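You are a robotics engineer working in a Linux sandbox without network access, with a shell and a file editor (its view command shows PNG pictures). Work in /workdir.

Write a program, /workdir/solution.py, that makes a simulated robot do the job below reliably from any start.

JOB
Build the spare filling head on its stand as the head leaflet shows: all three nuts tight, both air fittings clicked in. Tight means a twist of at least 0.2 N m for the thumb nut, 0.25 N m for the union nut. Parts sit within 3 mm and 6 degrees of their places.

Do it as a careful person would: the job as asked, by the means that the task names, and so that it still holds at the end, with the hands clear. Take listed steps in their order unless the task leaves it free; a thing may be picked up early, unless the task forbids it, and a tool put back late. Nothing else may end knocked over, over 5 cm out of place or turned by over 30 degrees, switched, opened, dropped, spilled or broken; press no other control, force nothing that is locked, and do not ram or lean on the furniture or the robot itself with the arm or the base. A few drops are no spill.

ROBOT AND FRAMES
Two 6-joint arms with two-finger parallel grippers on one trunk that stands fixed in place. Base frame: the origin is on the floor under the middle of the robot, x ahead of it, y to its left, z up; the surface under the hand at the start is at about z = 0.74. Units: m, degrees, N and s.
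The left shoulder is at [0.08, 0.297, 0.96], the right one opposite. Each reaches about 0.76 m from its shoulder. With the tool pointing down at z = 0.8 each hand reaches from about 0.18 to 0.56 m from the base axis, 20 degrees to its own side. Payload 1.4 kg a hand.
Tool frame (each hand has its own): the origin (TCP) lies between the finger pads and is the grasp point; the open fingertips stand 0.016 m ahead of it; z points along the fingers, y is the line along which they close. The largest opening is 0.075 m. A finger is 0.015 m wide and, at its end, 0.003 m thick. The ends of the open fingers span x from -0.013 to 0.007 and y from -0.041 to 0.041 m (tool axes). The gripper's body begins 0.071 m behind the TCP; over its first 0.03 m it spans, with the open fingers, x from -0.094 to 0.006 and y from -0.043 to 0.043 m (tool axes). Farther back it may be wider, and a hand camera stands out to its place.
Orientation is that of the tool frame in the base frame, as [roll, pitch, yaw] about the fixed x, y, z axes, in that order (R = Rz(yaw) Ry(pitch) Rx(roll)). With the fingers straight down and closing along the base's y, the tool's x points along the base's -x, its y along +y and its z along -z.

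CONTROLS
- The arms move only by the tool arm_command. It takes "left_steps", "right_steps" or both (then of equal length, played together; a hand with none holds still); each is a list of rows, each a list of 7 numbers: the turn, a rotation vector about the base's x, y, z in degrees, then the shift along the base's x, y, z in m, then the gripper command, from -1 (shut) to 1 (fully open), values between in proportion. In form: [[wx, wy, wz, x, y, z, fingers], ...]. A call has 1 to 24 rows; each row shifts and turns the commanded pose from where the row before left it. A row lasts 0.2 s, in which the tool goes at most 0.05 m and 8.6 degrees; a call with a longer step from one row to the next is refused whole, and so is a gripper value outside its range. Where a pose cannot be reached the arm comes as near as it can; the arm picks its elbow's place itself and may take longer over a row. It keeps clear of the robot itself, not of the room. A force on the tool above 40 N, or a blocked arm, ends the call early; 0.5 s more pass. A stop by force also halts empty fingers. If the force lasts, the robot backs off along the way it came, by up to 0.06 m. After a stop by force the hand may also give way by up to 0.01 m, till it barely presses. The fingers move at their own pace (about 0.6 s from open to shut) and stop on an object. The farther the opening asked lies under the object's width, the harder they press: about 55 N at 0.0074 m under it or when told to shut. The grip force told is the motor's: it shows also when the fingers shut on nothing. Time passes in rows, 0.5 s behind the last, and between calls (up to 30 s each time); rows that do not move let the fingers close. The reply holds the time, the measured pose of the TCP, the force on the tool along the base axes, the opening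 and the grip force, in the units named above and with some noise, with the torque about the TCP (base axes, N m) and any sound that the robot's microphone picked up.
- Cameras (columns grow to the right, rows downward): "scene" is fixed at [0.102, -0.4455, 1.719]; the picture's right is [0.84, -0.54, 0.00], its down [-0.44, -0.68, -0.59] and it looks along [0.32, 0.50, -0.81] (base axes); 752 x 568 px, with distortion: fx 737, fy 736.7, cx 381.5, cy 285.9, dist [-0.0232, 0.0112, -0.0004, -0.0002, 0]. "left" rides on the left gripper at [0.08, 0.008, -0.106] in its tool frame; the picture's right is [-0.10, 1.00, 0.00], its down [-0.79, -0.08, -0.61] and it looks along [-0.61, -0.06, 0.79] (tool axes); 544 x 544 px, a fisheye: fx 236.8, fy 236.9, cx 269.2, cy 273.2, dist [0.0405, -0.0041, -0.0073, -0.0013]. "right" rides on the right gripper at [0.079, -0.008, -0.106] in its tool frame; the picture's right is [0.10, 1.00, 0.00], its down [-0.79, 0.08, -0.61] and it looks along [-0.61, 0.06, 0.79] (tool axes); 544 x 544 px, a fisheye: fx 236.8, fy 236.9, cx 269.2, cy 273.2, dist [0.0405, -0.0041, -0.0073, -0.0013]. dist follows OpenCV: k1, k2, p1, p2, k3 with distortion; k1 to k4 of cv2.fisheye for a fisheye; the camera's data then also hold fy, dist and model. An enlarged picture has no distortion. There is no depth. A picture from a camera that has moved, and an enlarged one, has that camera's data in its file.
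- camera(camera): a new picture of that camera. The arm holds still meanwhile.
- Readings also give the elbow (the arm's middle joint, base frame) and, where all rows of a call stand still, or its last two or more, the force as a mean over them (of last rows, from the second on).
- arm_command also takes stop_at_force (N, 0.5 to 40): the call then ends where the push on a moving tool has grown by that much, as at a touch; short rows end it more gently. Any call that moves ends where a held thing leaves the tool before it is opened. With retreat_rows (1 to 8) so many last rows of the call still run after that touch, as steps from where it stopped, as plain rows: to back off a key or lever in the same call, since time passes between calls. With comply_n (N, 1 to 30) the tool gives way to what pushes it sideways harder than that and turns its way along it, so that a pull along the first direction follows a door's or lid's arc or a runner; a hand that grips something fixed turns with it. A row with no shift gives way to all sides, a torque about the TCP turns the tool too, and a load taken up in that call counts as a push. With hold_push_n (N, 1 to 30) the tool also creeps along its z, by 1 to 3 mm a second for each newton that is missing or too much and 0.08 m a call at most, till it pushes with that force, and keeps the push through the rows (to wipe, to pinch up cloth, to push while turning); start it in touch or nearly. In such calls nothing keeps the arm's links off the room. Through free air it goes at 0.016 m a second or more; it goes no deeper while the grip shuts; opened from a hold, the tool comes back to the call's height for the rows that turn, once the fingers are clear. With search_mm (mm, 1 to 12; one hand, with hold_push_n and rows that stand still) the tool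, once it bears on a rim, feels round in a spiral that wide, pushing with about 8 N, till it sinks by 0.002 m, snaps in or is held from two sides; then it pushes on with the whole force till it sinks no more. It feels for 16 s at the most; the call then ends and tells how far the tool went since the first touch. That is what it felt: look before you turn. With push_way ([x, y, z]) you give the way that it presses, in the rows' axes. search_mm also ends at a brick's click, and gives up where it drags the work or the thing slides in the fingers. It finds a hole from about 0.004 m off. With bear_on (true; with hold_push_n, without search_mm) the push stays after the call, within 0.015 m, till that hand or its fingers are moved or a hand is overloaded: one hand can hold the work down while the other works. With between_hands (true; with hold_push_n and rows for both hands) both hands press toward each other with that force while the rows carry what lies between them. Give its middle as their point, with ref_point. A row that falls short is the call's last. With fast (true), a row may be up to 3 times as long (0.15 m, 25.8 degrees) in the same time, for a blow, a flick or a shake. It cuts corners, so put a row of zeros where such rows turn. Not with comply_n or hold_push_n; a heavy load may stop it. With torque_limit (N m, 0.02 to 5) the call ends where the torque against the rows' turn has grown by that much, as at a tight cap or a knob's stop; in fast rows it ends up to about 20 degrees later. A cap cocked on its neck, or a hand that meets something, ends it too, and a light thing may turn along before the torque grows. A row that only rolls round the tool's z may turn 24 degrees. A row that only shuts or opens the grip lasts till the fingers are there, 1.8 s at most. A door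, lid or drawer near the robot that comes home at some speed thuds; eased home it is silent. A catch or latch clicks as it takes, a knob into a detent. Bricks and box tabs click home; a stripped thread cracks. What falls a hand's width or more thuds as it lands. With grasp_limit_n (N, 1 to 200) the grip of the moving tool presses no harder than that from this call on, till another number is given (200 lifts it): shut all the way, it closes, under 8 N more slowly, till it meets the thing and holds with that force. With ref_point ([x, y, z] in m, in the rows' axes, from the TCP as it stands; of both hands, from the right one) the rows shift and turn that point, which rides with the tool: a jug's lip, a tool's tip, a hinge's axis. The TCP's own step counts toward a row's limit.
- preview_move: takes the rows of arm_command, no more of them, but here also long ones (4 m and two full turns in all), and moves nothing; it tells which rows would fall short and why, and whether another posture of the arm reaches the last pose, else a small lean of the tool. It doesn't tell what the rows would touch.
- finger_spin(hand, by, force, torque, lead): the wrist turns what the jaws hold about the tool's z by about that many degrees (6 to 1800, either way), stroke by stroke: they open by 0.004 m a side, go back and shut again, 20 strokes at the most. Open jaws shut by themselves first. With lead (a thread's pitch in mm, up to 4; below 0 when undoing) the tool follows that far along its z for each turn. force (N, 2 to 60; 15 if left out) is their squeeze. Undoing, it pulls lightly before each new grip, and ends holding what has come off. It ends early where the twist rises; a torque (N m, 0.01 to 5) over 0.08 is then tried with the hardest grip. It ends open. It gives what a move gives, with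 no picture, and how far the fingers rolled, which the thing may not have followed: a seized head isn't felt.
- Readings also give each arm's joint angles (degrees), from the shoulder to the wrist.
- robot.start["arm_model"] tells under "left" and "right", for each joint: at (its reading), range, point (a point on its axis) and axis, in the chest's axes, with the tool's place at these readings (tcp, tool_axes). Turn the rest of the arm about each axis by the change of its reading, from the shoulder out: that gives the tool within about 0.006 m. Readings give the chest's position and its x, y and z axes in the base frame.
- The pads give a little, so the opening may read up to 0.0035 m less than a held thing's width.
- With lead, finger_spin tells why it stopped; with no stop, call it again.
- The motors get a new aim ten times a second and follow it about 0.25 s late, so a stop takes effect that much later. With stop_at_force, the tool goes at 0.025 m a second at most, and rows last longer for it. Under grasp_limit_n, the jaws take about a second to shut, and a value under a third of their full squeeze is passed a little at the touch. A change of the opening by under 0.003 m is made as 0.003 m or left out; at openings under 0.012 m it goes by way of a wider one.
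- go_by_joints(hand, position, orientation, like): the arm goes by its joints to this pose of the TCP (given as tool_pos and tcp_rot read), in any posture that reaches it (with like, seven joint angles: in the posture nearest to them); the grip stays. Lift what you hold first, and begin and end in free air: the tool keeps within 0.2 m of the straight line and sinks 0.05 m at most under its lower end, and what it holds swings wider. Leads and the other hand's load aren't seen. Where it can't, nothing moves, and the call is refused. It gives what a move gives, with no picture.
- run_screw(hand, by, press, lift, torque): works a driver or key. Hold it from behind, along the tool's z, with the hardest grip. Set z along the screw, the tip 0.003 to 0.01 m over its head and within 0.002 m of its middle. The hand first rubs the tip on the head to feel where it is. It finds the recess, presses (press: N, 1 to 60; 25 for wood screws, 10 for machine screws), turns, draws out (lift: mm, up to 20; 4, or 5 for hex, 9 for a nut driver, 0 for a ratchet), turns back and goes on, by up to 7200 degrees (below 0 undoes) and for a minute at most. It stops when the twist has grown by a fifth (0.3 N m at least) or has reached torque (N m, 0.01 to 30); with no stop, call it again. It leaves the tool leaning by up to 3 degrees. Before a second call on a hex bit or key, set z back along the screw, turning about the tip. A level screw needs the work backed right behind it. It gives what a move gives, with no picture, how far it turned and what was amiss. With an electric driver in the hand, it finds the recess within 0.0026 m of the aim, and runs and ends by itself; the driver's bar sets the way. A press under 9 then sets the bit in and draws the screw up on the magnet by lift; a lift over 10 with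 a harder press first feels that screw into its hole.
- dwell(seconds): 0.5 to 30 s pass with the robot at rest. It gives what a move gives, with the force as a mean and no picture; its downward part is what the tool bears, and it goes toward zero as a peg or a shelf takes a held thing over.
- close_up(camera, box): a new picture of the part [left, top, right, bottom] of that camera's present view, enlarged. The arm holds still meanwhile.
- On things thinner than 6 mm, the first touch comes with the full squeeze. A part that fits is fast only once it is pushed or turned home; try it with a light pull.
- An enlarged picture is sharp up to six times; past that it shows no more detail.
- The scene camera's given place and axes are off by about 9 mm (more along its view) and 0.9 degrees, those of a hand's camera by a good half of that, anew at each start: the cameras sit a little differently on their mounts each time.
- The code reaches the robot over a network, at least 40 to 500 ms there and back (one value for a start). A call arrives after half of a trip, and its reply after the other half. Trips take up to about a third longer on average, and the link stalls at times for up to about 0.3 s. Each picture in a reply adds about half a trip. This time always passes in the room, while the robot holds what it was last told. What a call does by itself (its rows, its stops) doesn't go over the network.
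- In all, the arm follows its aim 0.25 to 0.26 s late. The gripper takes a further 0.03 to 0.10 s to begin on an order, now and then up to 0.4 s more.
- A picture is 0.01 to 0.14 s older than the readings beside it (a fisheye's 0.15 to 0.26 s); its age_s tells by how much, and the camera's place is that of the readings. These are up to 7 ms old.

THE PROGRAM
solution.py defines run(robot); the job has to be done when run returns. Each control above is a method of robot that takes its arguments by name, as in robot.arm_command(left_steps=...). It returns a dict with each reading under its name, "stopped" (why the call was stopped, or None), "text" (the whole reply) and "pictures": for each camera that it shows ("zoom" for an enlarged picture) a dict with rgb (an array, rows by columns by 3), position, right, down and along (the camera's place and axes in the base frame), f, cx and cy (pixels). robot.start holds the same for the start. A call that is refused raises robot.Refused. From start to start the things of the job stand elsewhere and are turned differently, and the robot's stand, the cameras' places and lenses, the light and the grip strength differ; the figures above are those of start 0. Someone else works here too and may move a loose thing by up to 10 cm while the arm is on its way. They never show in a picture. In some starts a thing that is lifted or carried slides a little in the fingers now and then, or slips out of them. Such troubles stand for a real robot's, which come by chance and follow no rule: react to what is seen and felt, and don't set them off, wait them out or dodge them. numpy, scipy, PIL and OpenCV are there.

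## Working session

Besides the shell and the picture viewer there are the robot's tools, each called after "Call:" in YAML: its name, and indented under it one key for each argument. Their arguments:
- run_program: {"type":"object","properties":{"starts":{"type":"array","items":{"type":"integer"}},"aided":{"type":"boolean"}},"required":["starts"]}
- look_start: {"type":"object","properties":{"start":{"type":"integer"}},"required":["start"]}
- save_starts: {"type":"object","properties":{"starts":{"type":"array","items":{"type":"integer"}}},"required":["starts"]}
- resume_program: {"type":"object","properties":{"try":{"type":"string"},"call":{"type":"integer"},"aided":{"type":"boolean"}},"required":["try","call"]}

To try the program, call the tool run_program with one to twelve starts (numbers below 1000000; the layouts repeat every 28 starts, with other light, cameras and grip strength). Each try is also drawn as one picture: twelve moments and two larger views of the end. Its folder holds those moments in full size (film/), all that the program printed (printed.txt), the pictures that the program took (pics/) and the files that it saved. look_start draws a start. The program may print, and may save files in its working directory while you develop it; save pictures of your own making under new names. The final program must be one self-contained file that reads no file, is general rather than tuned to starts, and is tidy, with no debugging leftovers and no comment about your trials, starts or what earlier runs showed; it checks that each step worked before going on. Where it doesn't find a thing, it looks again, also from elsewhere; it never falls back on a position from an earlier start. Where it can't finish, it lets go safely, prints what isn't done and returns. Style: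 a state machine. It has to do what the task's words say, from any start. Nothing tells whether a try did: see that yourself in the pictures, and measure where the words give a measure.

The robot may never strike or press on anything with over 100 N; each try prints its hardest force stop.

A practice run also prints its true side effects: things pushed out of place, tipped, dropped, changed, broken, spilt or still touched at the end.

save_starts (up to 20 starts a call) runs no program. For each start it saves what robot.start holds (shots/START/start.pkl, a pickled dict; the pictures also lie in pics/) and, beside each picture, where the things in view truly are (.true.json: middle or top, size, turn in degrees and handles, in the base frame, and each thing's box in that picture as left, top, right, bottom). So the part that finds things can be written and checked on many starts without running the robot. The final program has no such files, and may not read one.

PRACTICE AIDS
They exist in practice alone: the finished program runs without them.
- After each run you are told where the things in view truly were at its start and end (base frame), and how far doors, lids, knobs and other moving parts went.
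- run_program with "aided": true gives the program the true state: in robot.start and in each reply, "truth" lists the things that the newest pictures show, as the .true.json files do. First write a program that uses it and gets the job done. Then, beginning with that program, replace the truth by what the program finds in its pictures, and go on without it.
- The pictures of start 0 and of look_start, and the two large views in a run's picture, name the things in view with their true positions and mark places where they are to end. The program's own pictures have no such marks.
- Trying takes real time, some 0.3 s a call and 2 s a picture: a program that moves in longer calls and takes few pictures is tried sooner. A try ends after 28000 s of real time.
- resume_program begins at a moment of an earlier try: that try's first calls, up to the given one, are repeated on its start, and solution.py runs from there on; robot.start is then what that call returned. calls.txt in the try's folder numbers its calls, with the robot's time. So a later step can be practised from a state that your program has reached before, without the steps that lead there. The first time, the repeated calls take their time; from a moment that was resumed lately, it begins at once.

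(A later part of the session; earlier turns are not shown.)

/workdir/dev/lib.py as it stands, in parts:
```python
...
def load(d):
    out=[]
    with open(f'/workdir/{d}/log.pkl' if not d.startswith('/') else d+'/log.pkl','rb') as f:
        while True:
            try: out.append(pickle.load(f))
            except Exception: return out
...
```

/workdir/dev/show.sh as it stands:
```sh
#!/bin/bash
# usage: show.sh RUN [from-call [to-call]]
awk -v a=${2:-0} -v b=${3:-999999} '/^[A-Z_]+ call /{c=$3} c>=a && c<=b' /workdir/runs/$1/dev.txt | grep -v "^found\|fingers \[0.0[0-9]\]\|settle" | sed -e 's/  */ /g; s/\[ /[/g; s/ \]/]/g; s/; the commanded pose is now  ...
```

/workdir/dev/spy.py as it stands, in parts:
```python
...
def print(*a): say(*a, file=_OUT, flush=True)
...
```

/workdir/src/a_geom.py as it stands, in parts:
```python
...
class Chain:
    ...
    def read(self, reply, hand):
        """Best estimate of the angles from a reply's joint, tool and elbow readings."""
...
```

View /workdir/dev/leaf.png

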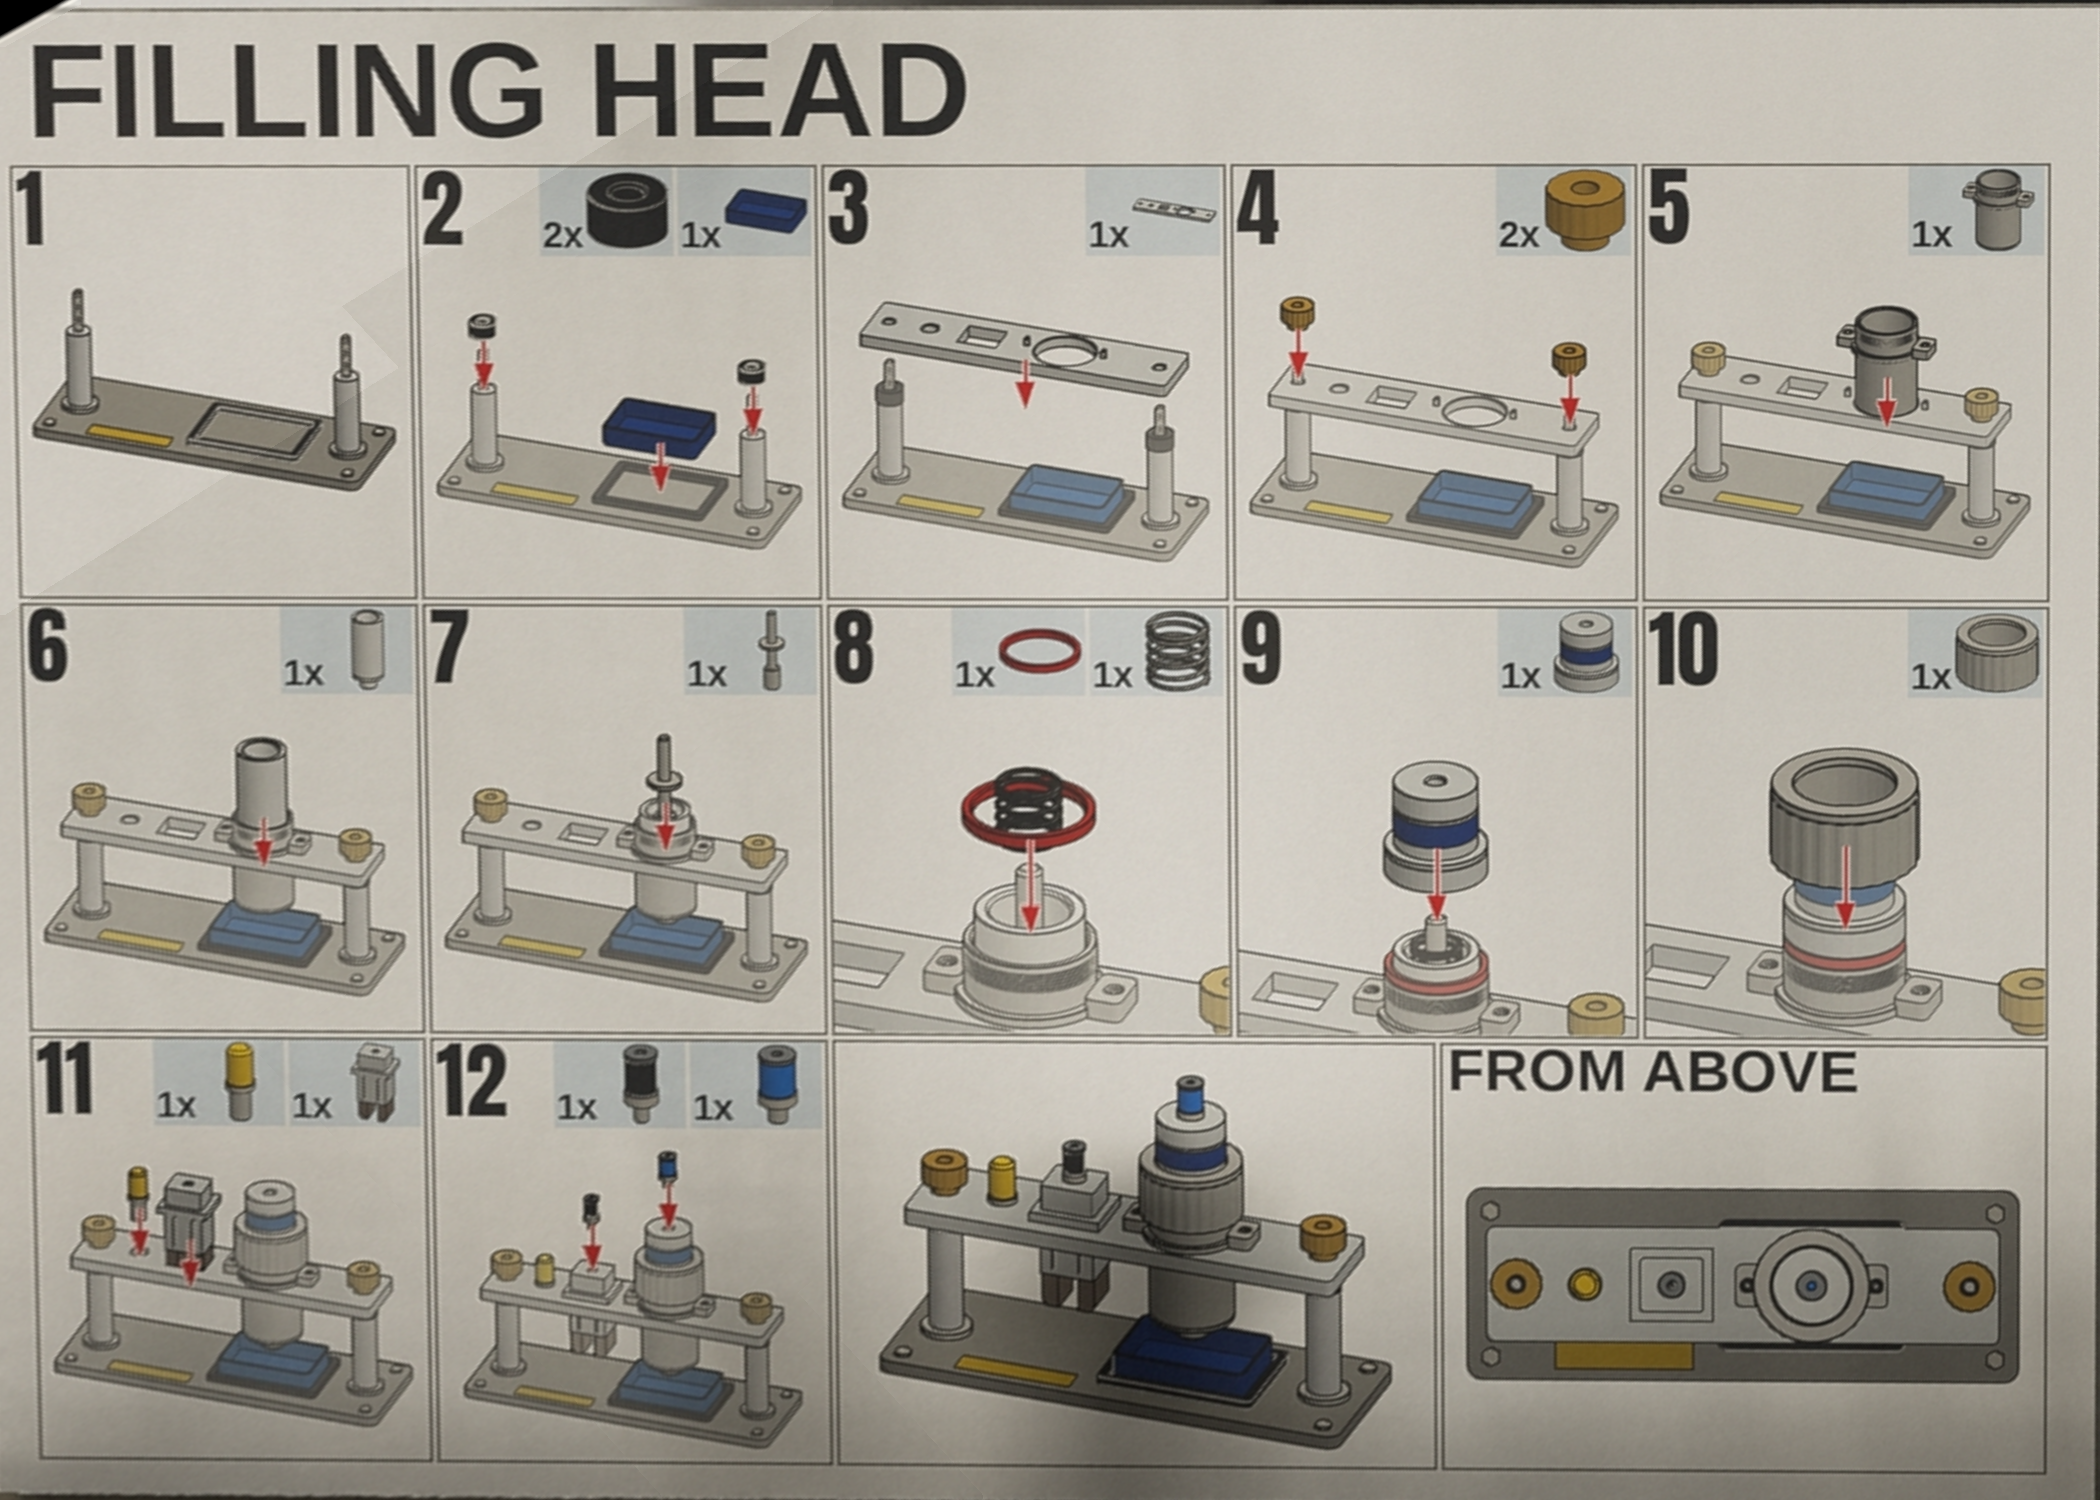

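```bash
cd /workdir; cat src/d_view.py src/h_sight.py src/c_robot.py
```

```text
# --------------------------------------------------------------------------
# Pictures, and the fitting of edges to them
# --------------------------------------------------------------------------

class Lens:
    """Maps between camera axes (right, down, along) and pixels."""

    def __init__(self, picture):
        self.focus = np.array([picture["f"], picture.get("fy", picture["f"])])
        self.centre = np.array([picture["cx"], picture["cy"]])
        self.size = np.array(picture["rgb"].shape[1::-1])
        self.fisheye = picture.get("model") == "fisheye"
        self.dist = np.array(picture.get("dist", np.zeros(5)))

    def bend(self, flat):
        square = (flat ** 2).sum(-1, keepdims=True) + 1e-18
        k = self.dist
        if self.fisheye:
            angle = np.arctan(np.sqrt(square))
            return flat * angle * np.polyval([*k[::-1], 1], angle ** 2) / np.sqrt(square)
        skew = 2 * flat * (flat @ k[[3, 2]])[..., None] + square * k[[3, 2]]
        return flat * np.polyval([k[4], k[1], k[0], 1], square) + skew

    def pixels(self, points):
        return self.bend(points[..., :2] / np.maximum(points[..., 2:], 1e-4)) * self.focus + self.centre

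    def rays(self, pixels):
        bent = (np.asarray(pixels, float) - self.centre) / self.focus
        if self.fisheye:
            angles = np.linspace(0, 1.3, 200)
            radius = np.linalg.norm(bent, axis=-1, keepdims=True) + 1e-12
            radii = angles * np.polyval([*self.dist[::-1], 1], angles ** 2)
            flat = bent / radius * np.tan(np.interp(radius, radii, angles))
        else:
            flat = bent
            for _ in range(4 if self.dist.any() else 0):
                flat = flat + bent - self.bend(flat)
        return unit(np.concatenate([flat, np.ones_like(flat[..., :1])], -1))

    def covers(self, pixels, margin=2):
        inside = ((pixels >= margin) & (pixels <= self.size - 1 - margin)).all(-1)
        if self.fisheye:
            inside &= np.linalg.norm(pixels - self.size / 2, axis=-1) < self.size[0] / 2 - margin - 6
        return inside


class View:
    """A picture with the best estimate T of its camera's pose."""
    TONE = np.log(np.arange(256, dtype=np.float32) + 25)

    def __init__(self, picture):
        self.rgb, self.lens = picture["rgb"], Lens(picture)
        axes = np.array([picture["right"], picture["down"], picture["along"]]).T
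        self.told = pose(picture["position"], Rotation.from_matrix(axes).as_matrix())
        self.T = self.told
        self.screens = []

    @property
    def eye(self):
        return self.T[:3, 3]

    def pixels(self, points):
        return self.lens.pixels((points - self.eye) @ self.T[:3, :3])

    def rays(self, pixels):
        return self.lens.rays(pixels) @ self.T[:3, :3].T

    def on_level(self, pixels, z):
        rays = self.rays(pixels)
        return self.eye + rays * (z - self.eye[2]) / np.minimum(rays[..., 2:], -1e-3)

    def pixel_size(self, point):
        return norm(point - self.eye) / self.lens.focus[0]

    def tone(self):
        return cv2.GaussianBlur(self.TONE[self.rgb], (0, 0), 0.7)

    def edges(self, body, others=(), spacing=4):
        """The visible edge samples of a body, in its own axes."""
        step = 2 ** (round(2 * math.log2(spacing * self.pixel_size(body.middle))) / 2)
        samples = body.shape.edges(apply(inv(body.T), self.eye), step)
        samples = samples[self.lens.covers(self.pixels(apply(body.T, samples[:, :3])))]
        screens = [body] + [b for b in [*others, *self.screens] if b is not body]
        return samples[in_sight(apply(body.T, samples[:, :3]), self.eye, screens)]

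    def draw(self, T, samples):
        """Points, pixels and pixel normals of edge samples of a body at pose T."""
        points = apply(T, samples[:, :3])
        pixels = self.pixels(points)
        along = unit(self.pixels(points + 1e-5 * samples[:, 3:] @ T[:3, :3].T) - pixels)
        return points, pixels, along[:, ::-1] * [1, -1]

    def contrast(self, pixels, normals, reach):
        """Strength of the edges met along each normal, at offsets of -reach to reach pixels."""
        offsets = np.arange(-reach - 1, reach + 2)[None, :, None]
        line = pixels[:, None] + offsets * normals[:, None]
        aside = 1.3 * normals[:, None, ::-1] * [1, -1]
        left, right = sample(self.tone, line + aside), sample(self.tone, line - aside)
        mean = (left + right + sample(self.tone, line)) / 3
        across = np.linalg.norm(mean[:, 2:] - mean[:, :-2], axis=-1) / 2
        return np.maximum(across - np.linalg.norm(left - right, axis=-1)[:, 1:-1] / 4, 0)

    def nearest_edges(self, pixels, normals, reach):
        """Offset along each normal to the likeliest edge, and a weight from 0 to 1."""
        span = math.ceil(reach) + 1
        strength = self.contrast(pixels, normals, span)
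        before, here, after = strength[:, :-2], strength[:, 1:-1], strength[:, 2:]
        offsets = np.arange(1 - span, span) + 0.5 * (after - before) / np.maximum(2 * here - before - after, 1e-6)
        merit = here / (here + 0.05) * np.exp(-np.minimum(offsets / reach, 9) ** 2)
        merit *= (here >= before) & (here > after) & (here > 0.012)
        best = np.arange(len(pixels)), merit.argmax(1)
        found = (merit[best] > 0) & self.lens.covers(pixels)
        return offsets[best] * found, here[best] ** 2 / (here[best] ** 2 + 0.03 ** 2) * found


def edge_field(tone, shrink=1):
    """Edge direction at each pixel of a shrunk picture, as a doubled angle."""
    tone = cv2.resize(tone, None, fx=1 / shrink, fy=1 / shrink, interpolation=cv2.INTER_AREA)
    gx, gy = (cv2.Scharr(tone, cv2.CV_32F, *order, scale=1 / 32) for order in ((1, 0), (0, 1)))
    xx, yy, xy = (cv2.transform(a * b, np.ones((1, 3))) for a, b in ((gx, gx), (gy, gy), (gx, gy)))
    energy = xx + yy
    scale = 0.7 * energy + 0.3 * cv2.dilate(energy, np.ones((3, 3))) + 0.03 ** 2
    return np.dstack([(xx - yy) / scale, 2 * xy / scale])


def sample(image, pixels):
    """Interpolated values at an array of rows of pixels."""
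    return cv2.remap(image, pixels.astype(np.float32), None, cv2.INTER_LINEAR, borderMode=cv2.BORDER_REPLICATE)


def doubled(normals):
    x, y = normals[..., 0], normals[..., 1]
    return np.stack([x * x - y * y, 2 * x * y], -1)


def pixel_rates(view, points, about):
    """Change of the points' pixels with a twist (a shift, and a turn about a point)."""
    here = view.pixels(points)
    rate = np.stack([view.pixels(points + 1e-5 * axis) - here for axis in np.eye(3)], 2) / 1e-5
    return np.concatenate([rate, np.cross((points - about)[:, None], rate)], 2)


def motion(twist, about):
    return shifted(turned(np.eye(4), twist[3:], about), twist[:3])


def twists(shifts=(), turns=()):
    """One twist a row, from lists of shifts and turns."""
    return np.array([[*s, 0, 0, 0] for s in shifts] + [[0, 0, 0, *t] for t in turns], float)


class Match:
    """Finds the rigid motion M of some bodies that lays their edges on those in some views."""

    def __init__(self, views, bodies, others=(), about=None, spacing=5):
        self.views, self.bodies, self.others, self.spacing = views, bodies, others, spacing
        self.about = bodies[0].middle if about is None else about
        self.twist, self.score, self.support, self.information = np.zeros(6), 0.0, 0.0, np.zeros((6, 6))
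        self.collect()

    @property
    def M(self):
        return motion(self.twist, self.about)

    def collect(self):
        now = [Body(body.shape, self.M @ body.T) for body in self.bodies]
        around = now + [body for body in self.others if body not in self.bodies]
        self.samples = []
        for view in self.views:
            rows = [(view.edges(body, around, self.spacing), was.T) for body, was in zip(now, self.bodies)]
            rows = np.vstack([np.hstack([apply(T, s[:, :3]), s[:, 3:] @ T[:3, :3].T]) for s, T in rows])
            if len(rows) >= 8:
                self.samples.append((view, rows))
        self.count = sum(len(rows) for _, rows in self.samples)

    def search(self, ranges, grain=3.0):
        """Tries a grid of motions within the ranges (one twist a row) and takes the best."""
        if not self.samples:
            return self
        drawn = [(view, *view.draw(self.M, rows[::len(rows) // 400 + 1])) for view, rows in self.samples]
        rates = [pixel_rates(view, points, self.about + self.twist[:3]) @ ranges.T for view, points, _, _ in drawn]
        spans = np.array([np.sqrt((rate ** 2).sum(1).mean(0)) for rate in rates])
        counts = np.maximum(spans.max(0) / grain, 0.5)
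        counts = np.ceil(counts * min(1, (4000 / np.prod(2 * counts + 1)) ** (1 / len(counts)))).astype(int)
        grid = np.stack(np.meshgrid(*[np.linspace(-1, 1, 2 * n + 1) for n in counts]), -1).reshape(-1, len(counts))
        total = -0.03 * (grid ** 2).mean(1)
        for (view, _, pixels, normals), rate, span in zip(drawn, rates, spans):
            shrink = max(1, round((span / counts).max() / 1.7))
            field = cv2.GaussianBlur(edge_field(view.tone, shrink), (0, 0), 0.7)
            tried = pixels + (grid @ rate.reshape(-1, len(counts)).T).reshape(len(grid), -1, 2)
            found = sample(field, (tried + 0.5) / shrink - 0.5).reshape(len(grid), -1)
            total = total + found @ doubled(normals).ravel() / sum(len(row[2]) for row in drawn)
        self.twist = self.twist + grid[total.argmax()] @ ranges
        self.score = total.max()
        self.collect()
        return self

    def refine(self, spread, reaches=(5, 3, 2, 1.5)):
        """Least squares from here, the motion being expected within spread (one twist a row)."""
        for reach in reaches if self.samples else ():
            rates, misses, weights = [], [], []
            for view, rows in self.samples:
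                points, pixels, normals = view.draw(self.M, rows)
                noise = math.hypot(1, 0.25 * MM / view.pixel_size(points.mean(0)))
                miss, weight = view.nearest_edges(pixels, normals, reach * math.sqrt(noise))
                rate = pixel_rates(view, points, self.about + self.twist[:3])
                rates.append(np.einsum("ni,nij->nj", normals, rate) / noise)
                misses.append(miss / noise)
                weights.append(weight)
            rates, misses, weights = np.vstack(rates), np.concatenate(misses), np.concatenate(weights)
            wanted, A = misses + rates @ self.twist, rates @ spread.T
            for scale in (reach / 2, reach / 3, reach / 4):
                trust = weights / (1 + ((wanted - rates @ self.twist) / scale) ** 2)
                normal = (A.T * trust) @ A + np.eye(len(spread))
                self.twist = np.linalg.solve(normal, (A.T * trust) @ wanted) @ spread
            self.information = (rates.T * trust) @ rates
            self.support = float(np.mean(weights * (abs(wanted - rates @ self.twist) < 0.7)))
        return self

    def fit(self, spread, hops=4):
        """Searches the ways within spread that show most in the views, refines, and hops to better fits nearby."""
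        if not self.samples:
            return self
        drawn = [(view, *view.draw(self.M, rows)) for view, rows in self.samples]
        A = np.vstack([np.einsum("ni,nij->nj", normals, pixel_rates(view, points, self.about))
                       for view, points, _, normals in drawn]) @ spread.T
        _, sizes, ways = np.linalg.svd(A / math.sqrt(len(A)), full_matrices=False)
        if sizes[0] > 1.5:
            self.search(3 * ways[:3] @ spread, grain=2.0)
        if sizes[0] > 5:
            self.search((ways * np.minimum(3, max(4, sizes[0] / 2) / sizes)[:, None])[:4] @ spread, grain=1.5)

        def merit(match):
            return match.support - 0.001 * norm(match.twist @ np.linalg.pinv(spread)) ** 2

        best, idle = self.refine(2 * spread, (5, 4, 3, 2, 1.5)), 0
        while idle < hops and best.support < 0.62:
            other = copy.copy(best)
            stride = np.minimum(1.5, RANDOM.uniform(1.5, 5) / sizes)
            other.twist = best.twist + RANDOM.normal(size=len(sizes)) * stride @ ways @ spread
            other.refine(2 * spread, (12, 8, 5, 3, 2, 1.5))
            idle = 0 if merit(other) > merit(best) + 0.01 else idle + 1
            best = max(best, other, key=merit)
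        return best


# --------------------------------------------------------------------------
# Taking pictures whose viewpoints are known
# --------------------------------------------------------------------------

class Eyes:
    """The three cameras."""
    MOST_ZOOM = 6
    SCENE_SPREAD = np.diag([5 * MM, 5 * MM, 8 * MM] + [0.9 * DEG] * 3)

    def __init__(self, robot, arms, calibration, world):
        self.robot, self.arms, self.calibration, self.world = robot, arms, calibration, world
        self.first = robot.start["pictures"]
        self.mounts = {hand: inv(arm.chain.tool(arm.q)) @ View(self.first[hand]).told for hand, arm in arms.items()}
        self.scene = calibration.base @ View(self.first["scene"]).told

    def view(self, camera, picture=None, postures=None):
        """A view from this camera with the arms where they are, or in other postures."""
        view = View(picture or self.first[camera])
        frames = {hand: arm.frames((postures or {}).get(hand)) for hand, arm in self.arms.items()}
        view.camera = camera
        view.T = self.scene if camera == "scene" else frames[camera][-1] @ self.mounts[camera]
        for hand, arm in self.arms.items():
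            view.screens += arm_bodies(frames[hand], arm.opening, hand != camera)
        return view

    def take(self, camera):
        return self.view(camera, self.robot.camera(camera=camera)["pictures"][camera])

    def enlarge(self, camera, middle, zoom):
        size = self.view(camera).lens.size
        span = np.rint(size / np.clip(zoom, 1.5, self.MOST_ZOOM))
        middle = np.clip(middle, span / 2, size - span / 2)
        while camera in HANDS and norm(abs(middle - size / 2) + span / 2) > 0.6 * size[0]:
            middle += 0.03 * (size / 2 - middle)
        corner = np.clip(np.rint(middle - span / 2), 0, size - span)
        reply = self.robot.close_up(camera=camera, box=[int(edge) for edge in (*corner, *corner + span)])
        return self.view(camera, reply["pictures"]["zoom"])

    def zoom(self, camera, points):
        """An enlarged picture that just holds these points."""
        whole = self.view(camera)
        pixels = np.clip(whole.pixels(points), 0, whole.lens.size)
        low, high = pixels.min(0), pixels.max(0)
        return self.enlarge(camera, (low + high) / 2, (whole.lens.size / (high - low + 1)).min())

    def visible(self, view, points, bodies=()):
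        return view.lens.covers(view.pixels(points)) & in_sight(points, view.eye, [*view.screens, *bodies])

    def tiles(self, camera, points, zoom, most):
        """Enlarged pictures that together show these points."""
        whole = self.view(camera)
        pixels = whole.pixels(points[self.visible(whole, points, [self.world.leaflet])])
        pixels = pixels[whole.lens.covers(pixels, 22 * whole.lens.fisheye)]
        half, enough, views = whole.lens.size / zoom / 2, len(pixels) / 50, []
        while len(pixels) > enough and len(views) < most:
            inside = (abs(pixels[:, None] - pixels) < half - 3).all(-1)
            chosen = inside[inside.sum(1).argmax()]
            views.append(self.enlarge(camera, (pixels[chosen].min(0) + pixels[chosen].max(0)) / 2, zoom))
            pixels = pixels[~chosen]
        return views

    def register(self, views, but=None):
        """Corrects the pose of views from one place by the fixed things in them; tells if it could."""
        camera = views[0].camera
        arm = self.arms.get(camera)
        if arm is None:
            about, spread = np.zeros(3), self.SCENE_SPREAD / (10 if but else 2)
        else:
            about, spread = arm.T[:3, 3], root(self.calibration.doubt(camera, arm.q)) * (1 if but else 2)
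        match = Match(views, self.world.fixed(but), self.world.bodies(), about).fit(spread, 2 if but else 8)
        if match.support < 0.3 or match.count < 60:
            return False
        for view in views:
            view.T = inv(match.M) @ view.T
        if arm is not None and match.support > 0.38:
            self.calibration.learn(camera, arm.q, inv(match.M) @ arm.T, match.information / 2)
        return True

    def find_bench(self):
        """Finds the bench and the leaflet in the scene camera's picture."""
        view = self.take("scene")
        match = Match([view], self.world.bench, spacing=3).search(twists([EX * 0.25, EY * 0.12]), 2)
        view.T, base = inv(match.M) @ view.T, inv(match.M) @ self.calibration.base
        match = Match([view], self.world.bench, spacing=3).fit(1.5 * self.SCENE_SPREAD, 25)
        if match.support < 0.3:
            raise Trouble("the stand is not in sight")
        self.scene = view.T = inv(match.M) @ view.T
        self.calibration.begin(base)
        tries = [Match([view], [Body(LEAFLET_EDGES, hinge(2, turn * DEG, EY * 0.15))], about=EY * 0.15)
                 .search(twists([EX * 0.16, EY * 0.09]), 2) for turn in range(-20, 21, 2)]
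        best = max(tries, key=lambda match: match.score).refine(twists([EX * 0.1, EY * 0.1], [EZ * 3 * DEG]))
        self.world.leaflet.T = best.M @ best.bodies[0].T

    def find_mount(self, hand):
        """Finds how a hand's camera sits, by the fingers in its pictures."""
        arm = self.arms[hand]
        views = [self.take(hand), self.zoom(hand, apply(arm.T, np.array(box((-20, 10), (-28, 28), (-10, 20))) * MM))]
        fingers = [Body(shape, pose(EY * side * arm.opening / 2)) for side, shape in FINGER_EDGES.items()]
        for view in views:
            view.T, view.screens = self.mounts[hand], []
        rough = Match(views[:1], fingers, about=views[0].eye, spacing=2).search(twists(np.eye(3) * 14 * MM), 1.5)
        rough.refine(np.diag([5 * MM] * 3 + [0.5 * DEG] * 3))
        fine = Match(views, fingers, about=views[0].eye, spacing=3)
        fine.twist = rough.twist
        fine.refine(np.diag([5 * MM] * 3 + [0.5 * DEG] * 3), (4, 3, 2, 1.5))
        if fine.support > 0.5:
            self.mounts[hand] = inv(fine.M) @ self.mounts[hand]
        return fine.support > 0.5


# --------------------------------------------------------------------------
# The robot's own shape (tool axes, mm)
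# --------------------------------------------------------------------------

def finger_section(z):
    """At height z: the finger's far edge in x, and its thickness."""
    heights = [-72, -58, -44, -30, -11, 12, 16]
    return np.interp(z, heights, [-95, -95, -63, -48, -30, -9.5, -5.5]), np.interp(z, heights, [30, 30, 21, 15.5, 7.6, 3.5, 3])


def finger_shape(side):
    def rim(z):
        far, thick = finger_section(z)
        return box((far - 1.2, 7.5), (-0.3 * side, (thick + 1) * side), (z + 1.2 * (z > 15),))
    return Shape(*[Hull(sum(map(rim, heights), []), DARK) for heights in ((16, -11), (-11, -44), (-44, -58, -72))])


def finger_balls():
    """Points on a finger, each with the distance that it should keep."""
    points = []
    for z in (16, 11, 5, -2, -11, -21, -32, -45, -58):
        far, thick = finger_section(z)
        for x in np.linspace(far, 6, 2 + int((6 - far) / (11 - z / 5))):
            points += [(x, y, z, 2.5 - z / 30) for y in np.linspace(0, thick, 2 + int(thick / 16))]
    return np.array(points) * MM


def balls(radius, a, b=None):
    """Rows of a centre and a radius that fill the way from a to b."""
    count = 1 if b is None else 2 + int(norm(np.subtract(a, b)) / radius)
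    return np.hstack([np.linspace(a, a if b is None else b, count), np.full((count, 1), radius)]) * MM


FINGERS = {side: finger_shape(side) for side in (1, -1)}
FINGER_LINES = ([(6, 0.2, 15.7), (6, 2.2, 15.7)], [(5.5, 3.15, 14), (5.5, 7.55, -11), (5.5, 22.8, -48)],
                [(5, 0.1, 16), (-4, 0.1, 16)], [(-9.2, 0.1, 12), (-18.2, 0.1, 1.4), (-47.5, 2.2, -30)])
FINGER_EDGES = {side: Shape(Wire(*[np.array(line) * (1, side, 1) for line in FINGER_LINES])) for side in (1, -1)}
FINGER_BALLS = finger_balls()
PAD = np.array([0, 0, 11.5]) * MM
PALM = Shape(Hull(box((-97, 8), (-47, 47), (-70, -98)), DARK), rod(32, -200, -98, DARK, (-44, 0)))
CAMERA = Shape(Hull(box((-16, 76), (-14, 14), (-116, -132)), DARK), Hull(box((70, 108), (-24, 24), (-102, -140)), DARK))
UPPER_ARM = Shape(Hull(box((-42, 42), (-48, 48), (-45, 305)), LIGHT))
FOREARM = Shape(Hull(box((-35, 35), (-42, 42), (-35, 35)) + box((20, 80), (-42, 42), (25, 95)), DARK),
                Hull(box((60, 282), (-42, 42), (25, 95)), LIGHT))
WRIST = Shape(Hull(box((0, 108), (-40, 40), (-36, 104)), DARK))
HAND_BALLS = np.vstack([balls(14, (x, -34, -84), (x, 34, -84)) for x in (-84, -64, -44, -24, -4)]
                       + [balls(31, (-44, 0, -110), (-44, 0, -185)), balls(18, (-82, 0, -105)),
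                          balls(10, (0, 0, -125), (70, 0, -123)), balls(17, (89, -9, -121), (89, 9, -121))])
TRUNK = Shape(Hull(box((-60, 160), (-460, 460), (835, 890)), DARK), *[rod(48, 890, 1000, DARK, (65, y)) for y in (-298, 298)])
LINK_BALLS = [balls(48, (0, 0, 200), (0, 0, 264)), balls(42, (40, 0, 55), (245, 0, 60)), balls(38, (74, 0, 0), (74, 0, 72))]


def arm_bodies(frames, opening, with_camera=True):
    """The bodies of an arm with these link frames, as they hide things in pictures."""
    T = frames[-1]
    fingers = [Body(shape, T @ pose(EY * side * opening / 2)) for side, shape in FINGERS.items()]
    links = [Body(shape, frame) for shape, frame in zip((UPPER_ARM, FOREARM, WRIST, PALM), frames)]
    return fingers + links + [Body(CAMERA, T)] * with_camera


def both_fingers(opening):
    one = FINGER_BALLS + [0, opening / 2, 0, 0]
    return np.vstack([one, one * [1, -1, 1, 1]])


def arm_balls(frames, opening, load=()):
    """Centres and radii of balls that hold an arm and its margins, for stacks of link frames."""
    hand = np.vstack([both_fingers(opening), HAND_BALLS + [0, 0, 0, 4 * MM], *load])
    groups = [link + [0, 0, 0, 10 * MM] for link in LINK_BALLS] + [hand]
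    return (np.concatenate([apply_each(frame, group[:, :3]) for frame, group in zip(frames, groups)], 1),
            np.concatenate([group[:, 3] for group in groups]))
```

```bash
cd /workdir; dev/show.sh 021_start0 1086 1300 | head -50; ls runs/021_start0 | head -20; df -h /workdir | tail -1
```

```text
CHOOSE call 1086 t 1702.3 cpu 132
REACH call 1086 t 1702.3 cpu 133 valve gasket left final cost 0.2 tilt 30
 eye_on #73 True sup 0.55/312 [0.9 2.4 0.9] [1.0 -0.8 0.0] true-est [-0.8 -2.6 -1.4] tilt 0 yaw -90 foot 8
GRASP call 1091 t 1711.0 cpu 134
 eye_on #74 True sup 0.58/434 [1.6 -1.9 0.0] [-0.1 0.3 0.] true-est [-2.5 -0.7 -1.4] tilt 0 yaw -90 foot 8
 fingers [0 5] 39.9 6.1
GRASP: the fingers are 40 mm apart on the valve gasket
RECOVER call 1098 t 1723.9 cpu 134
SURVEY call 1101 t 1735.0 cpu 134
 reg s 0.61/5714 0.3|l 0.61/2215 1.1|l 0.59/2284 1.1|l 0.51/3012 1.3|l 0.57/3813 0.4|r 0.57/2876 0.8|r 0.54/2500 2.3|r 0.57/1549 1.6|r 0.54/1535 1.1
 found 9 cylinder 83 [342, 33, 24] | gasket 98 [291, -160, 10] | eye 71 [-92, -133, 23] | gripper 41 [-50, 71, 40] | nut 60 [465, 108, 17] | spring 56 [141, -66, 13] | fitting 71 [-100, -83, 8][0.97, 0.23, -0.0] | fitting 50 [-220
CHOOSE call 1156 t 1780.6 cpu 155
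REACH call 1156 t 1780.6 cpu 156 valve gasket left final cost 0.1 tilt 30
 eye_on #75 True sup 0.57/312 [1.8 0.2 0.8] [1.1 -0.8 -0.0] true-est [-1.9 -1.1 -1.3] tilt 0 yaw -90 foot 8
GRASP call 1161 t 1798.3 cpu 157
 eye_on #76 True sup 0.62/434 [-0.0 -0. 0.7] [-1.2 0.3 -0.0] true-est [-1.9 -1.1 -2.1] tilt 0 yaw -90 foot 8
 fingers [0 5] 29.7 2.6
GRASP: the fingers are 23 mm apart on the valve gasket
RECOVER call 1170 t 1811.4 cpu 157
SURVEY call 1173 t 1822.7 cpu 157
 reg s 0.60/6330 0.3|l 0.62/2245 0.7|l 0.58/2281 1.2|l 0.52/3324 1.9|l 0.57/3819 0.3|r 0.58/3012 0.9|r 0.55/2536 2.3|r 0.58/1603 1.5|r 0.53/1528 1.1
 found 9 cylinder 82 [342, 33, 24] | gasket 98 [290, -159, 10] | eye 70 [-92, -133, 23] | gripper 41 [-50, 70, 40] | nut 59 [465, 108, 17] | spring 57 [141, -66, 13] | fitting 70 [-100, -83, 8][0.98, 0.22, -0.0] | fitting 51 [-220
CHOOSE call 1228 t 1868.4 cpu 179
REACH call 1228 t 1868.4 cpu 179 valve gasket left final cost 0.2 tilt 30
 eye_on #77 True sup 0.56/312 [0.8 1.3 0.8] [1.1 -0.8 -0.] true-est [-0.9 -2.1 -1.3] tilt 0 yaw -89 foot 8
GRASP call 1233 t 1886.4 cpu 180
 eye_on #78 True sup 0.58/417 [0.3 0.1 -0.2] [-0.2 0.3 0.] true-est [-1.2 -2.2 -1.1] tilt 0 yaw -89 foot 8
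 fingers [0 5] 37.8 5.7
GRASP: the fingers are 38 mm apart on the valve gasket
RECOVER call 1238 t 1895.3 cpu 180
SURVEY call 1241 t 1906.5 cpu 180
 reg s 0.60/6334 0.1|l 0.62/2242 0.9|l 0.58/2288 1.0|l 0.52/3321 1.7|l 0.56/3804 0.6|r 0.57/2675 1.2|r 0.53/2517 2.0|r 0.58/1588 1.3|r 0.54/1548 1.1
 found 9 cylinder 82 [342, 33, 24] | gasket 98 [290, -159, 11] | eye 71 [-92, -132, 23] | gripper 42 [-50, 71, 40] | nut 59 [465, 108, 17] | spring 57 [141, -66, 13] | fitting 71 [-100, -83, 8][0.97, 0.23, -0.0] | fitting 51 [-220
CHOOSE call 1296 t 1952.2 cpu 203
REACH call 1296 t 1952.2 cpu 203 valve gasket left final cost 0.2 tilt 30
 eye_on #79 True sup 0.54/311 [1.1 0.9 0.1] [0.2 -0.3 -0.0] true-est [0. -1.6 -1.3] tilt 0 yaw -90 foot 8
GRASP call 1300 t 1967.4 cpu 204
 eye_on #80 True sup 0.60/417 [0.7 -0.1 -0.0] [-0.3 0.3 0.] true-est [-0.7 -1.5 -1.3] tilt 0 yaw -90 foot 8
 fingers [0 5] 37.8 4.9
GRASP: the fingers are 38 mm apart on the valve gasket
calls.txt
ck
dev.txt
film
film.png
log.pkl
ov
pics
printed.txt
solution.py
start.pkl
/dev/vda        252G  4.0G   78G   5% /
```

```bash
cd /workdir; python -c "
import cv2,numpy as np
ims=[cv2.imread('runs/021_start0/ov/%03d.jpg'%i) for i in (73,74,76,78)]
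cv2.imwrite('dev/o.png',np.vstack([np.hstack(ims[:2]),np.hstack(ims[2:])]))"; cat dev/lib.py; python - <<'E'
import json,glob
for f in sorted(glob.glob('/workdir/shots/0/pics/*.true.json'))[:3]:
    d=json.load(open(f))
    t=d['things'] if isinstance(d,dict) else d
    if 'scene' in f:
        for x in t: print({k:v for k,v in x.items() if k!='box'})
E
```

```text
import sys,pickle,glob,json,time,os
sys.path[:0]=['/workdir/dev']
for _f in sorted(glob.glob('/workdir/src/*.py')): exec(compile(open(_f).read(),_f,'exec'))
from plot import panel,grid
np.set_printoptions(precision=2,suppress=True,linewidth=220)
def start(s): return pickle.load(open(f'/workdir/shots/{s}/start.pkl','rb'))
def truth(s):
    seen={}
    for c in ('scene','left','right'):
        for t in json.load(open(f'/workdir/shots/{s%28}/pics/000_{c}.true.json'))['things']: seen[(t['name'],tuple(t['centre']))]=t
    return list(seen.values())
def overlay(view,bodies,scale=1,crop=None,others=None,spacing=4,size=None):
    im=view.rgb; o=np.zeros(2)
    if crop is not None:
        px=view.pixels(apply(crop.T,crop.shape.corners)); c=(px.min(0)+px.max(0))/2; r=int((px.max(0)-px.min(0)).max()/2*1.05+4)
        o=np.rint(c-r); im=cv2.warpAffine(im,np.float32([[1,0,-o[0]],[0,1,-o[1]]]),(2*r,2*r))
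    if size: scale=size/im.shape[1]
    im=cv2.resize(im,None,fx=scale,fy=scale,interpolation=cv2.INTER_CUBIC)
    for k,b in enumerate(bodies):
        s=view.edges(b,bodies if others is None else others,spacing)
        if not len(s): continue
        for p in (view.draw(b.T,s)[1]-o+0.5)*scale-0.5:
            x,y=np.rint(p).astype(int)
            if 0<=x<im.shape[1] and 0<=y<im.shape[0]: im[y,x]=[(0,255,0),(255,0,255),(0,255,255),(255,60,0)][k%4]
    return im
__import__('pathlib').Path('/workdir/dev/p.png').unlink(missing_ok=True)
def silhouette(view,bodies,im=None,step=2):
    im=(255*(view.rgb/255)**0.7).astype(np.uint8) if im is None else im
    h,w=view.rgb.shape[:2]; px=np.stack(np.meshgrid(np.arange(0,w,step),np.arange(0,h,step)),-1)
    which=cast(bodies,view.eye,view.rays(px.reshape(-1,2)))[2].reshape(px.shape[:2])
    e=(which!=np.roll(which,1,0))|(which!=np.roll(which,1,1))
    im[px[e][:,1],px[e][:,0]]=(0,255,0); return im
def stand_of(s):
    g=[t for t in truth(s) if 'gasket' in t['name']][0]['centre']; o=np.round((np.array(g[:2])+[.16,.29]-[.015,.02])/.05)*.05+[.015,.02]
    return pose([*o,.74],rot(-EZ*90*DEG))
def load(d):
    out=[]
    with open(f'/workdir/{d}/log.pkl' if not d.startswith('/') else d+'/log.pkl','rb') as f:
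        while True:
            try: out.append(pickle.load(f))
            except Exception: return out
def unpack(p):
    v=View.__new__(View); v.rgb=cv2.imdecode(p['png'],1); v.lens=Lens.__new__(Lens); vars(v.lens).update(p['lens']); v.told,v.T,v.camera,v.screens=p['told'],p['T'],p['camera'],[]
    return v
def unpack_all(item):
    vs=[unpack(p) for p in item[1]]
    for v in vs:
        for h,(q,o,F) in item[2].items(): v.screens+=arm_bodies(F,o,h!=v.camera)
    return vs
cv2.setNumThreads(1)
{'name': 'drip dish', 'centre': [0.557, -0.096, 0.749], 'size': [0.08, 0.054, 0.018], 'yaw': 171.0, 'tilt': 0, 'foot_top_z': [0.74, 0.758]}
{'name': 'buffer', 'centre': [0.402, 0.273, 0.746], 'size': [0.022, 0.022, 0.012], 'yaw': -84.0, 'tilt': 0, 'foot_top_z': [0.74, 0.752]}
{'name': 'buffer', 'centre': [0.493, 0.273, 0.746], 'size': [0.022, 0.022, 0.012], 'yaw': 1.0, 'tilt': 0, 'foot_top_z': [0.74, 0.752]}
{'name': 'carrier plate', 'centre': [0.313, 0.089, 0.748], 'size': [0.26, 0.06, 0.017], 'yaw': -92.0, 'tilt': 0, 'foot_top_z': [0.74, 0.757]}
{'name': 'valve body', 'centre': [0.429, -0.318, 0.779], 'size': [0.077, 0.056, 0.079], 'yaw': 57.0, 'tilt': 0, 'foot_top_z': [0.74, 0.819]}
{'name': 'nozzle liner', 'centre': [0.53, 0.497, 0.791], 'size': [0.041, 0.041, 0.103], 'yaw': -167.0, 'tilt': 0, 'foot_top_z': [0.74, 0.843]}
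{'name': 'valve stem', 'centre': [0.285, 0.477, 0.789], 'size': [0.029, 0.029, 0.098], 'yaw': -171.0, 'tilt': 0, 'foot_top_z': [0.74, 0.838]}
{'name': 'valve spring', 'centre': [0.448, -0.021, 0.753], 'size': [0.025, 0.025, 0.026], 'yaw': -109.0, 'tilt': 0, 'foot_top_z': [0.74, 0.766]}
{'name': 'valve gasket', 'centre': [0.355, -0.17, 0.75], 'size': [0.049, 0.049, 0.005], 'yaw': -90.0, 'tilt': 0, 'foot_top_z': [0.748, 0.753]}
{'name': 'air cylinder', 'centre': [0.547, -0.222, 0.764], 'size': [0.049, 0.049, 0.048], 'yaw': 103.0, 'tilt': 0, 'foot_top_z': [0.74, 0.788]}
{'name': 'cap gripper', 'centre': [0.585, 0.17, 0.78], 'size': [0.042, 0.038, 0.08], 'yaw': -110.0, 'tilt': 0, 'foot_top_z': [0.74, 0.82]}
{'name': 'photo eye', 'centre': [0.382, 0.212, 0.763], 'size': [0.017, 0.017, 0.046], 'yaw': -123.0, 'tilt': 0, 'foot_top_z': [0.74, 0.786]}
{'name': 'thumb nut', 'centre': [0.42, 0.085, 0.75], 'size': [0.026, 0.026, 0.02], 'yaw': -170.0, 'tilt': 0, 'foot_top_z': [0.74, 0.76]}
{'name': 'thumb nut', 'centre': [0.436, 0.173, 0.75], 'size': [0.026, 0.026, 0.02], 'yaw': -118.0, 'tilt': 0, 'foot_top_z': [0.74, 0.76]}
{'name': 'union nut', 'centre': [0.621, -0.345, 0.757], 'size': [0.059, 0.059, 0.034], 'yaw': -31.0, 'tilt': 0, 'foot_top_z': [0.74, 0.774]}
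{'name': 'blue air fitting', 'centre': [0.431, 0.22, 0.748], 'size': [0.016, 0.016, 0.031], 'yaw': -166.0, 'tilt': 91, 'foot_top_z': [0.74, 0.756]}
```

View /workdir/dev/o.png

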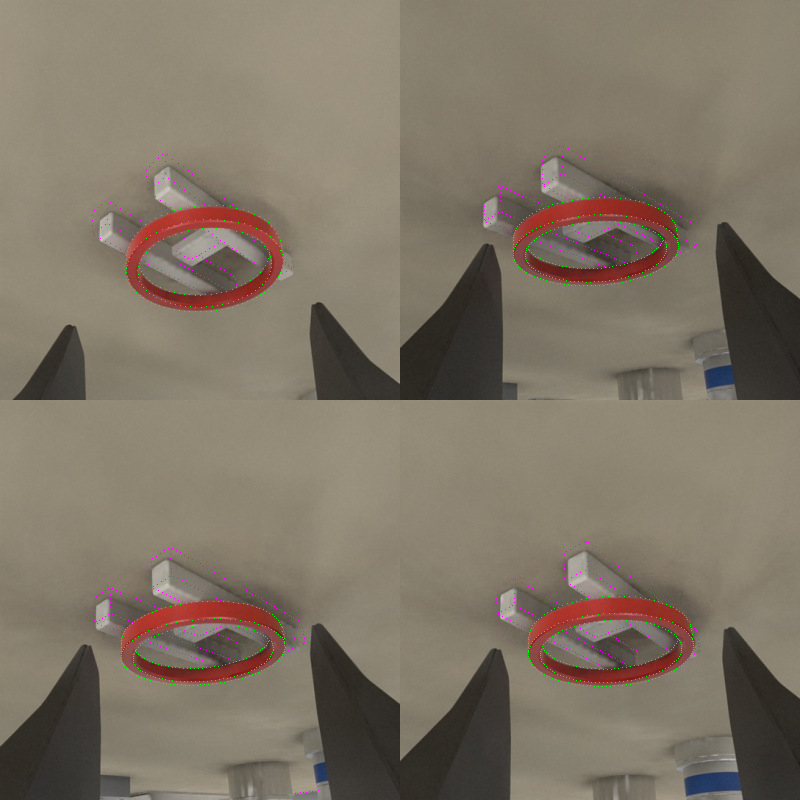

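```bash
cd /workdir; grep -n "stroke\|^SCREW" runs/021_start0/dev.txt | sed 's/  */ /g' | awk '{$1=""; printf "%s;", $0} NR%4==0{print ""}' | sed 's/stroke //g; s/tilt //g; s/yaw //g; s/foot //g' | cut -c1-220 | head -40; echo; grep "fingers \[0.0[0-9]\]" runs/021_start0/dev.txt | sort | uniq -c | sort -rn | head -8
```

```text
 call 302 t 382.2 cpu 43; l -0.02 17/17 M 0.11 0 35 106; l -0.10 17/17 M 0.1 0 -134 106; l -0.02 17/17 M 0.08 0 57 105;
 l -0.04 17/17 M 0.09 0 -112 105; l -0.05 17/17 M 0.11 0 79 104; l -0.01 17/17 M 0.09 0 -90 103; l -0.04 17/17 M 0.08 0 100 103;
 l -0.02 17/17 M 0.08 0 -69 102; l -0.05 17/17 M 0.08 0 122 102; l -0.07 17/17 M 0.08 0 -47 101; l -0.08 17/17 M 0.07 0 143 101;
 l -0.05 17/17 M 0.11 0 -26 100; l nan 12/17 M -0.01 0 -144 100; l 0.16 3/3 M 0.29 0 -152 100; l 0.19 3/3 M 0.3 0 -153 100;
 l 0.19 3/3 M 0.33 0 -153 100; l 0.18 3/3 M 0.31 0 -153 100; l 0.19 3/3 M 0.28 0 -153 100; l 0.14 3/3 M 0.3 0 -153 100;
 l 0.30 17/17 M 0.41 0 -154 100; l 0.44 3/3 M 0.5 0 -155 100; call 488 t 749.5 cpu 47; r -0.04 8/8 M 0.1 0 151 107;
 r 0.70 8/8 M 0.1 0 72 106; r 1.05 8/8 M 0.13 0 -6 106; r nan 7/8 M 0.03 0 -79 106; r -0.37 3/3 M 0.12 0 -109 106;
 r 0.43 8/8 M 0.1 0 172 106; r -0.82 8/8 M 0.11 0 93 105; r 0.51 8/8 M 0.11 0 14 105; r 0.14 8/8 M 0.11 0 -65 105;
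 r nan 7/8 M 0.04 0 -134 104; r -0.29 3/3 M 0.08 0 -164 104; r -0.06 8/8 M 0.09 0 117 104; r 0.60 8/8 M 0.1 0 38 104;
 r 0.38 8/8 M 0.08 0 -42 104; r 0.16 8/8 M 0.1 0 -121 103; r -1.15 8/8 M 0.14 0 159 103; r -1.09 8/8 M 0.1 0 80 103;
 r -0.30 8/8 M 0.11 0 0 102; r -0.31 8/8 M 0.09 0 -79 102; r -0.90 8/8 M 0.1 0 -159 102; r -1.91 8/8 M 0.1 0 121 102;
 r -0.07 8/8 M 0.07 0 42 101; r -1.17 8/8 M 0.1 0 -37 101; r -0.13 8/8 M 0.06 0 -116 101; r -1.64 8/8 M 0.1 0 164 101;
 r -0.67 8/8 M 0.09 0 85 100; r nan 7/8 M 0.06 0 13 100; r -0.25 3/3 M 0.08 0 -17 100; r -1.22 8/8 M 0.13 0 -96 100;
 r nan 4/8 M -0.01 0 -120 100; r 0.13 3/3 M 0.5 0 -121 100; r nan 4/8 M -0.02 0 -122 100; r 0.18 3/3 M 0.49 0 -122 100;
 r 0.10 3/3 M 0.44 0 -123 100; r nan 4/8 M 0.03 0 -123 100; r 0.08 3/3 M 0.45 0 -123 100; r 0.08 3/3 M 0.41 0 -127 100;
 r 0.08 3/3 M 0.42 0 -127 100; r -0.12 3/3 M 0.41 0 -127 100; r 0.21 3/3 M 0.57 0 -128 100; r 0.16 3/3 M 0.59 0 -128 100;
 r 0.16 3/3 M 0.53 0 -129 100; r 0.14 3/3 M 0.56 0 -129 100; r 0.11 3/3 M 0.53 0 -129 100; r 0.12 3/3 M 0.51 0 -130 100;
 r 0.27 3/3 M 0.57 0 -130 100; r 0.26 3/3 M 0.57 0 -131 100; r 0.29 3/3 M 0.56 0 -131 100; the thumb nut does not come tight;
 call 837 t 1397.5 cpu 91; r -1.13 8/8 M 0.42 0 -132 100; r nan 8/8 M 0.03 0 -132 100; r 0.33 3/3 M 0.55 0 -132 100;

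     31    fingers [0.05] 47.9 0.1
     29    fingers [0.05] 47.9 0.0
      6    fingers [0.05] 47.6 0.1
      3    fingers [0.05] 47.9 0.2
      2    fingers [0.07] 66.8 0.1
      2    fingers [0.05] 47.6 0.0
      2    fingers [0.04] 36.7 0.1
      2    fingers [0.03] 32.9 0.0
```

```bash
cd /workdir; python - <<'E'
exec(open('dev/lib.py').read())
import re
L=load('runs/021_start0')
# commanded vs read opening
calls=open('runs/021_start0/calls.txt').read().splitlines()
print(calls[1095:1100])
for it in L:
    if it[0]=='send' and it[1]=='release': print(it[2], it[7][it[2]+'_opening'], it[7][it[2]+'_grasp_force'], end=' | ')
E
```

```text
['1096 1717.6 s arm_command', '1097 1723.1 s arm_command', '1098 1723.9 s arm_command', '1099 1724.8 s arm_command', '1100 1730.1 s arm_command']
```

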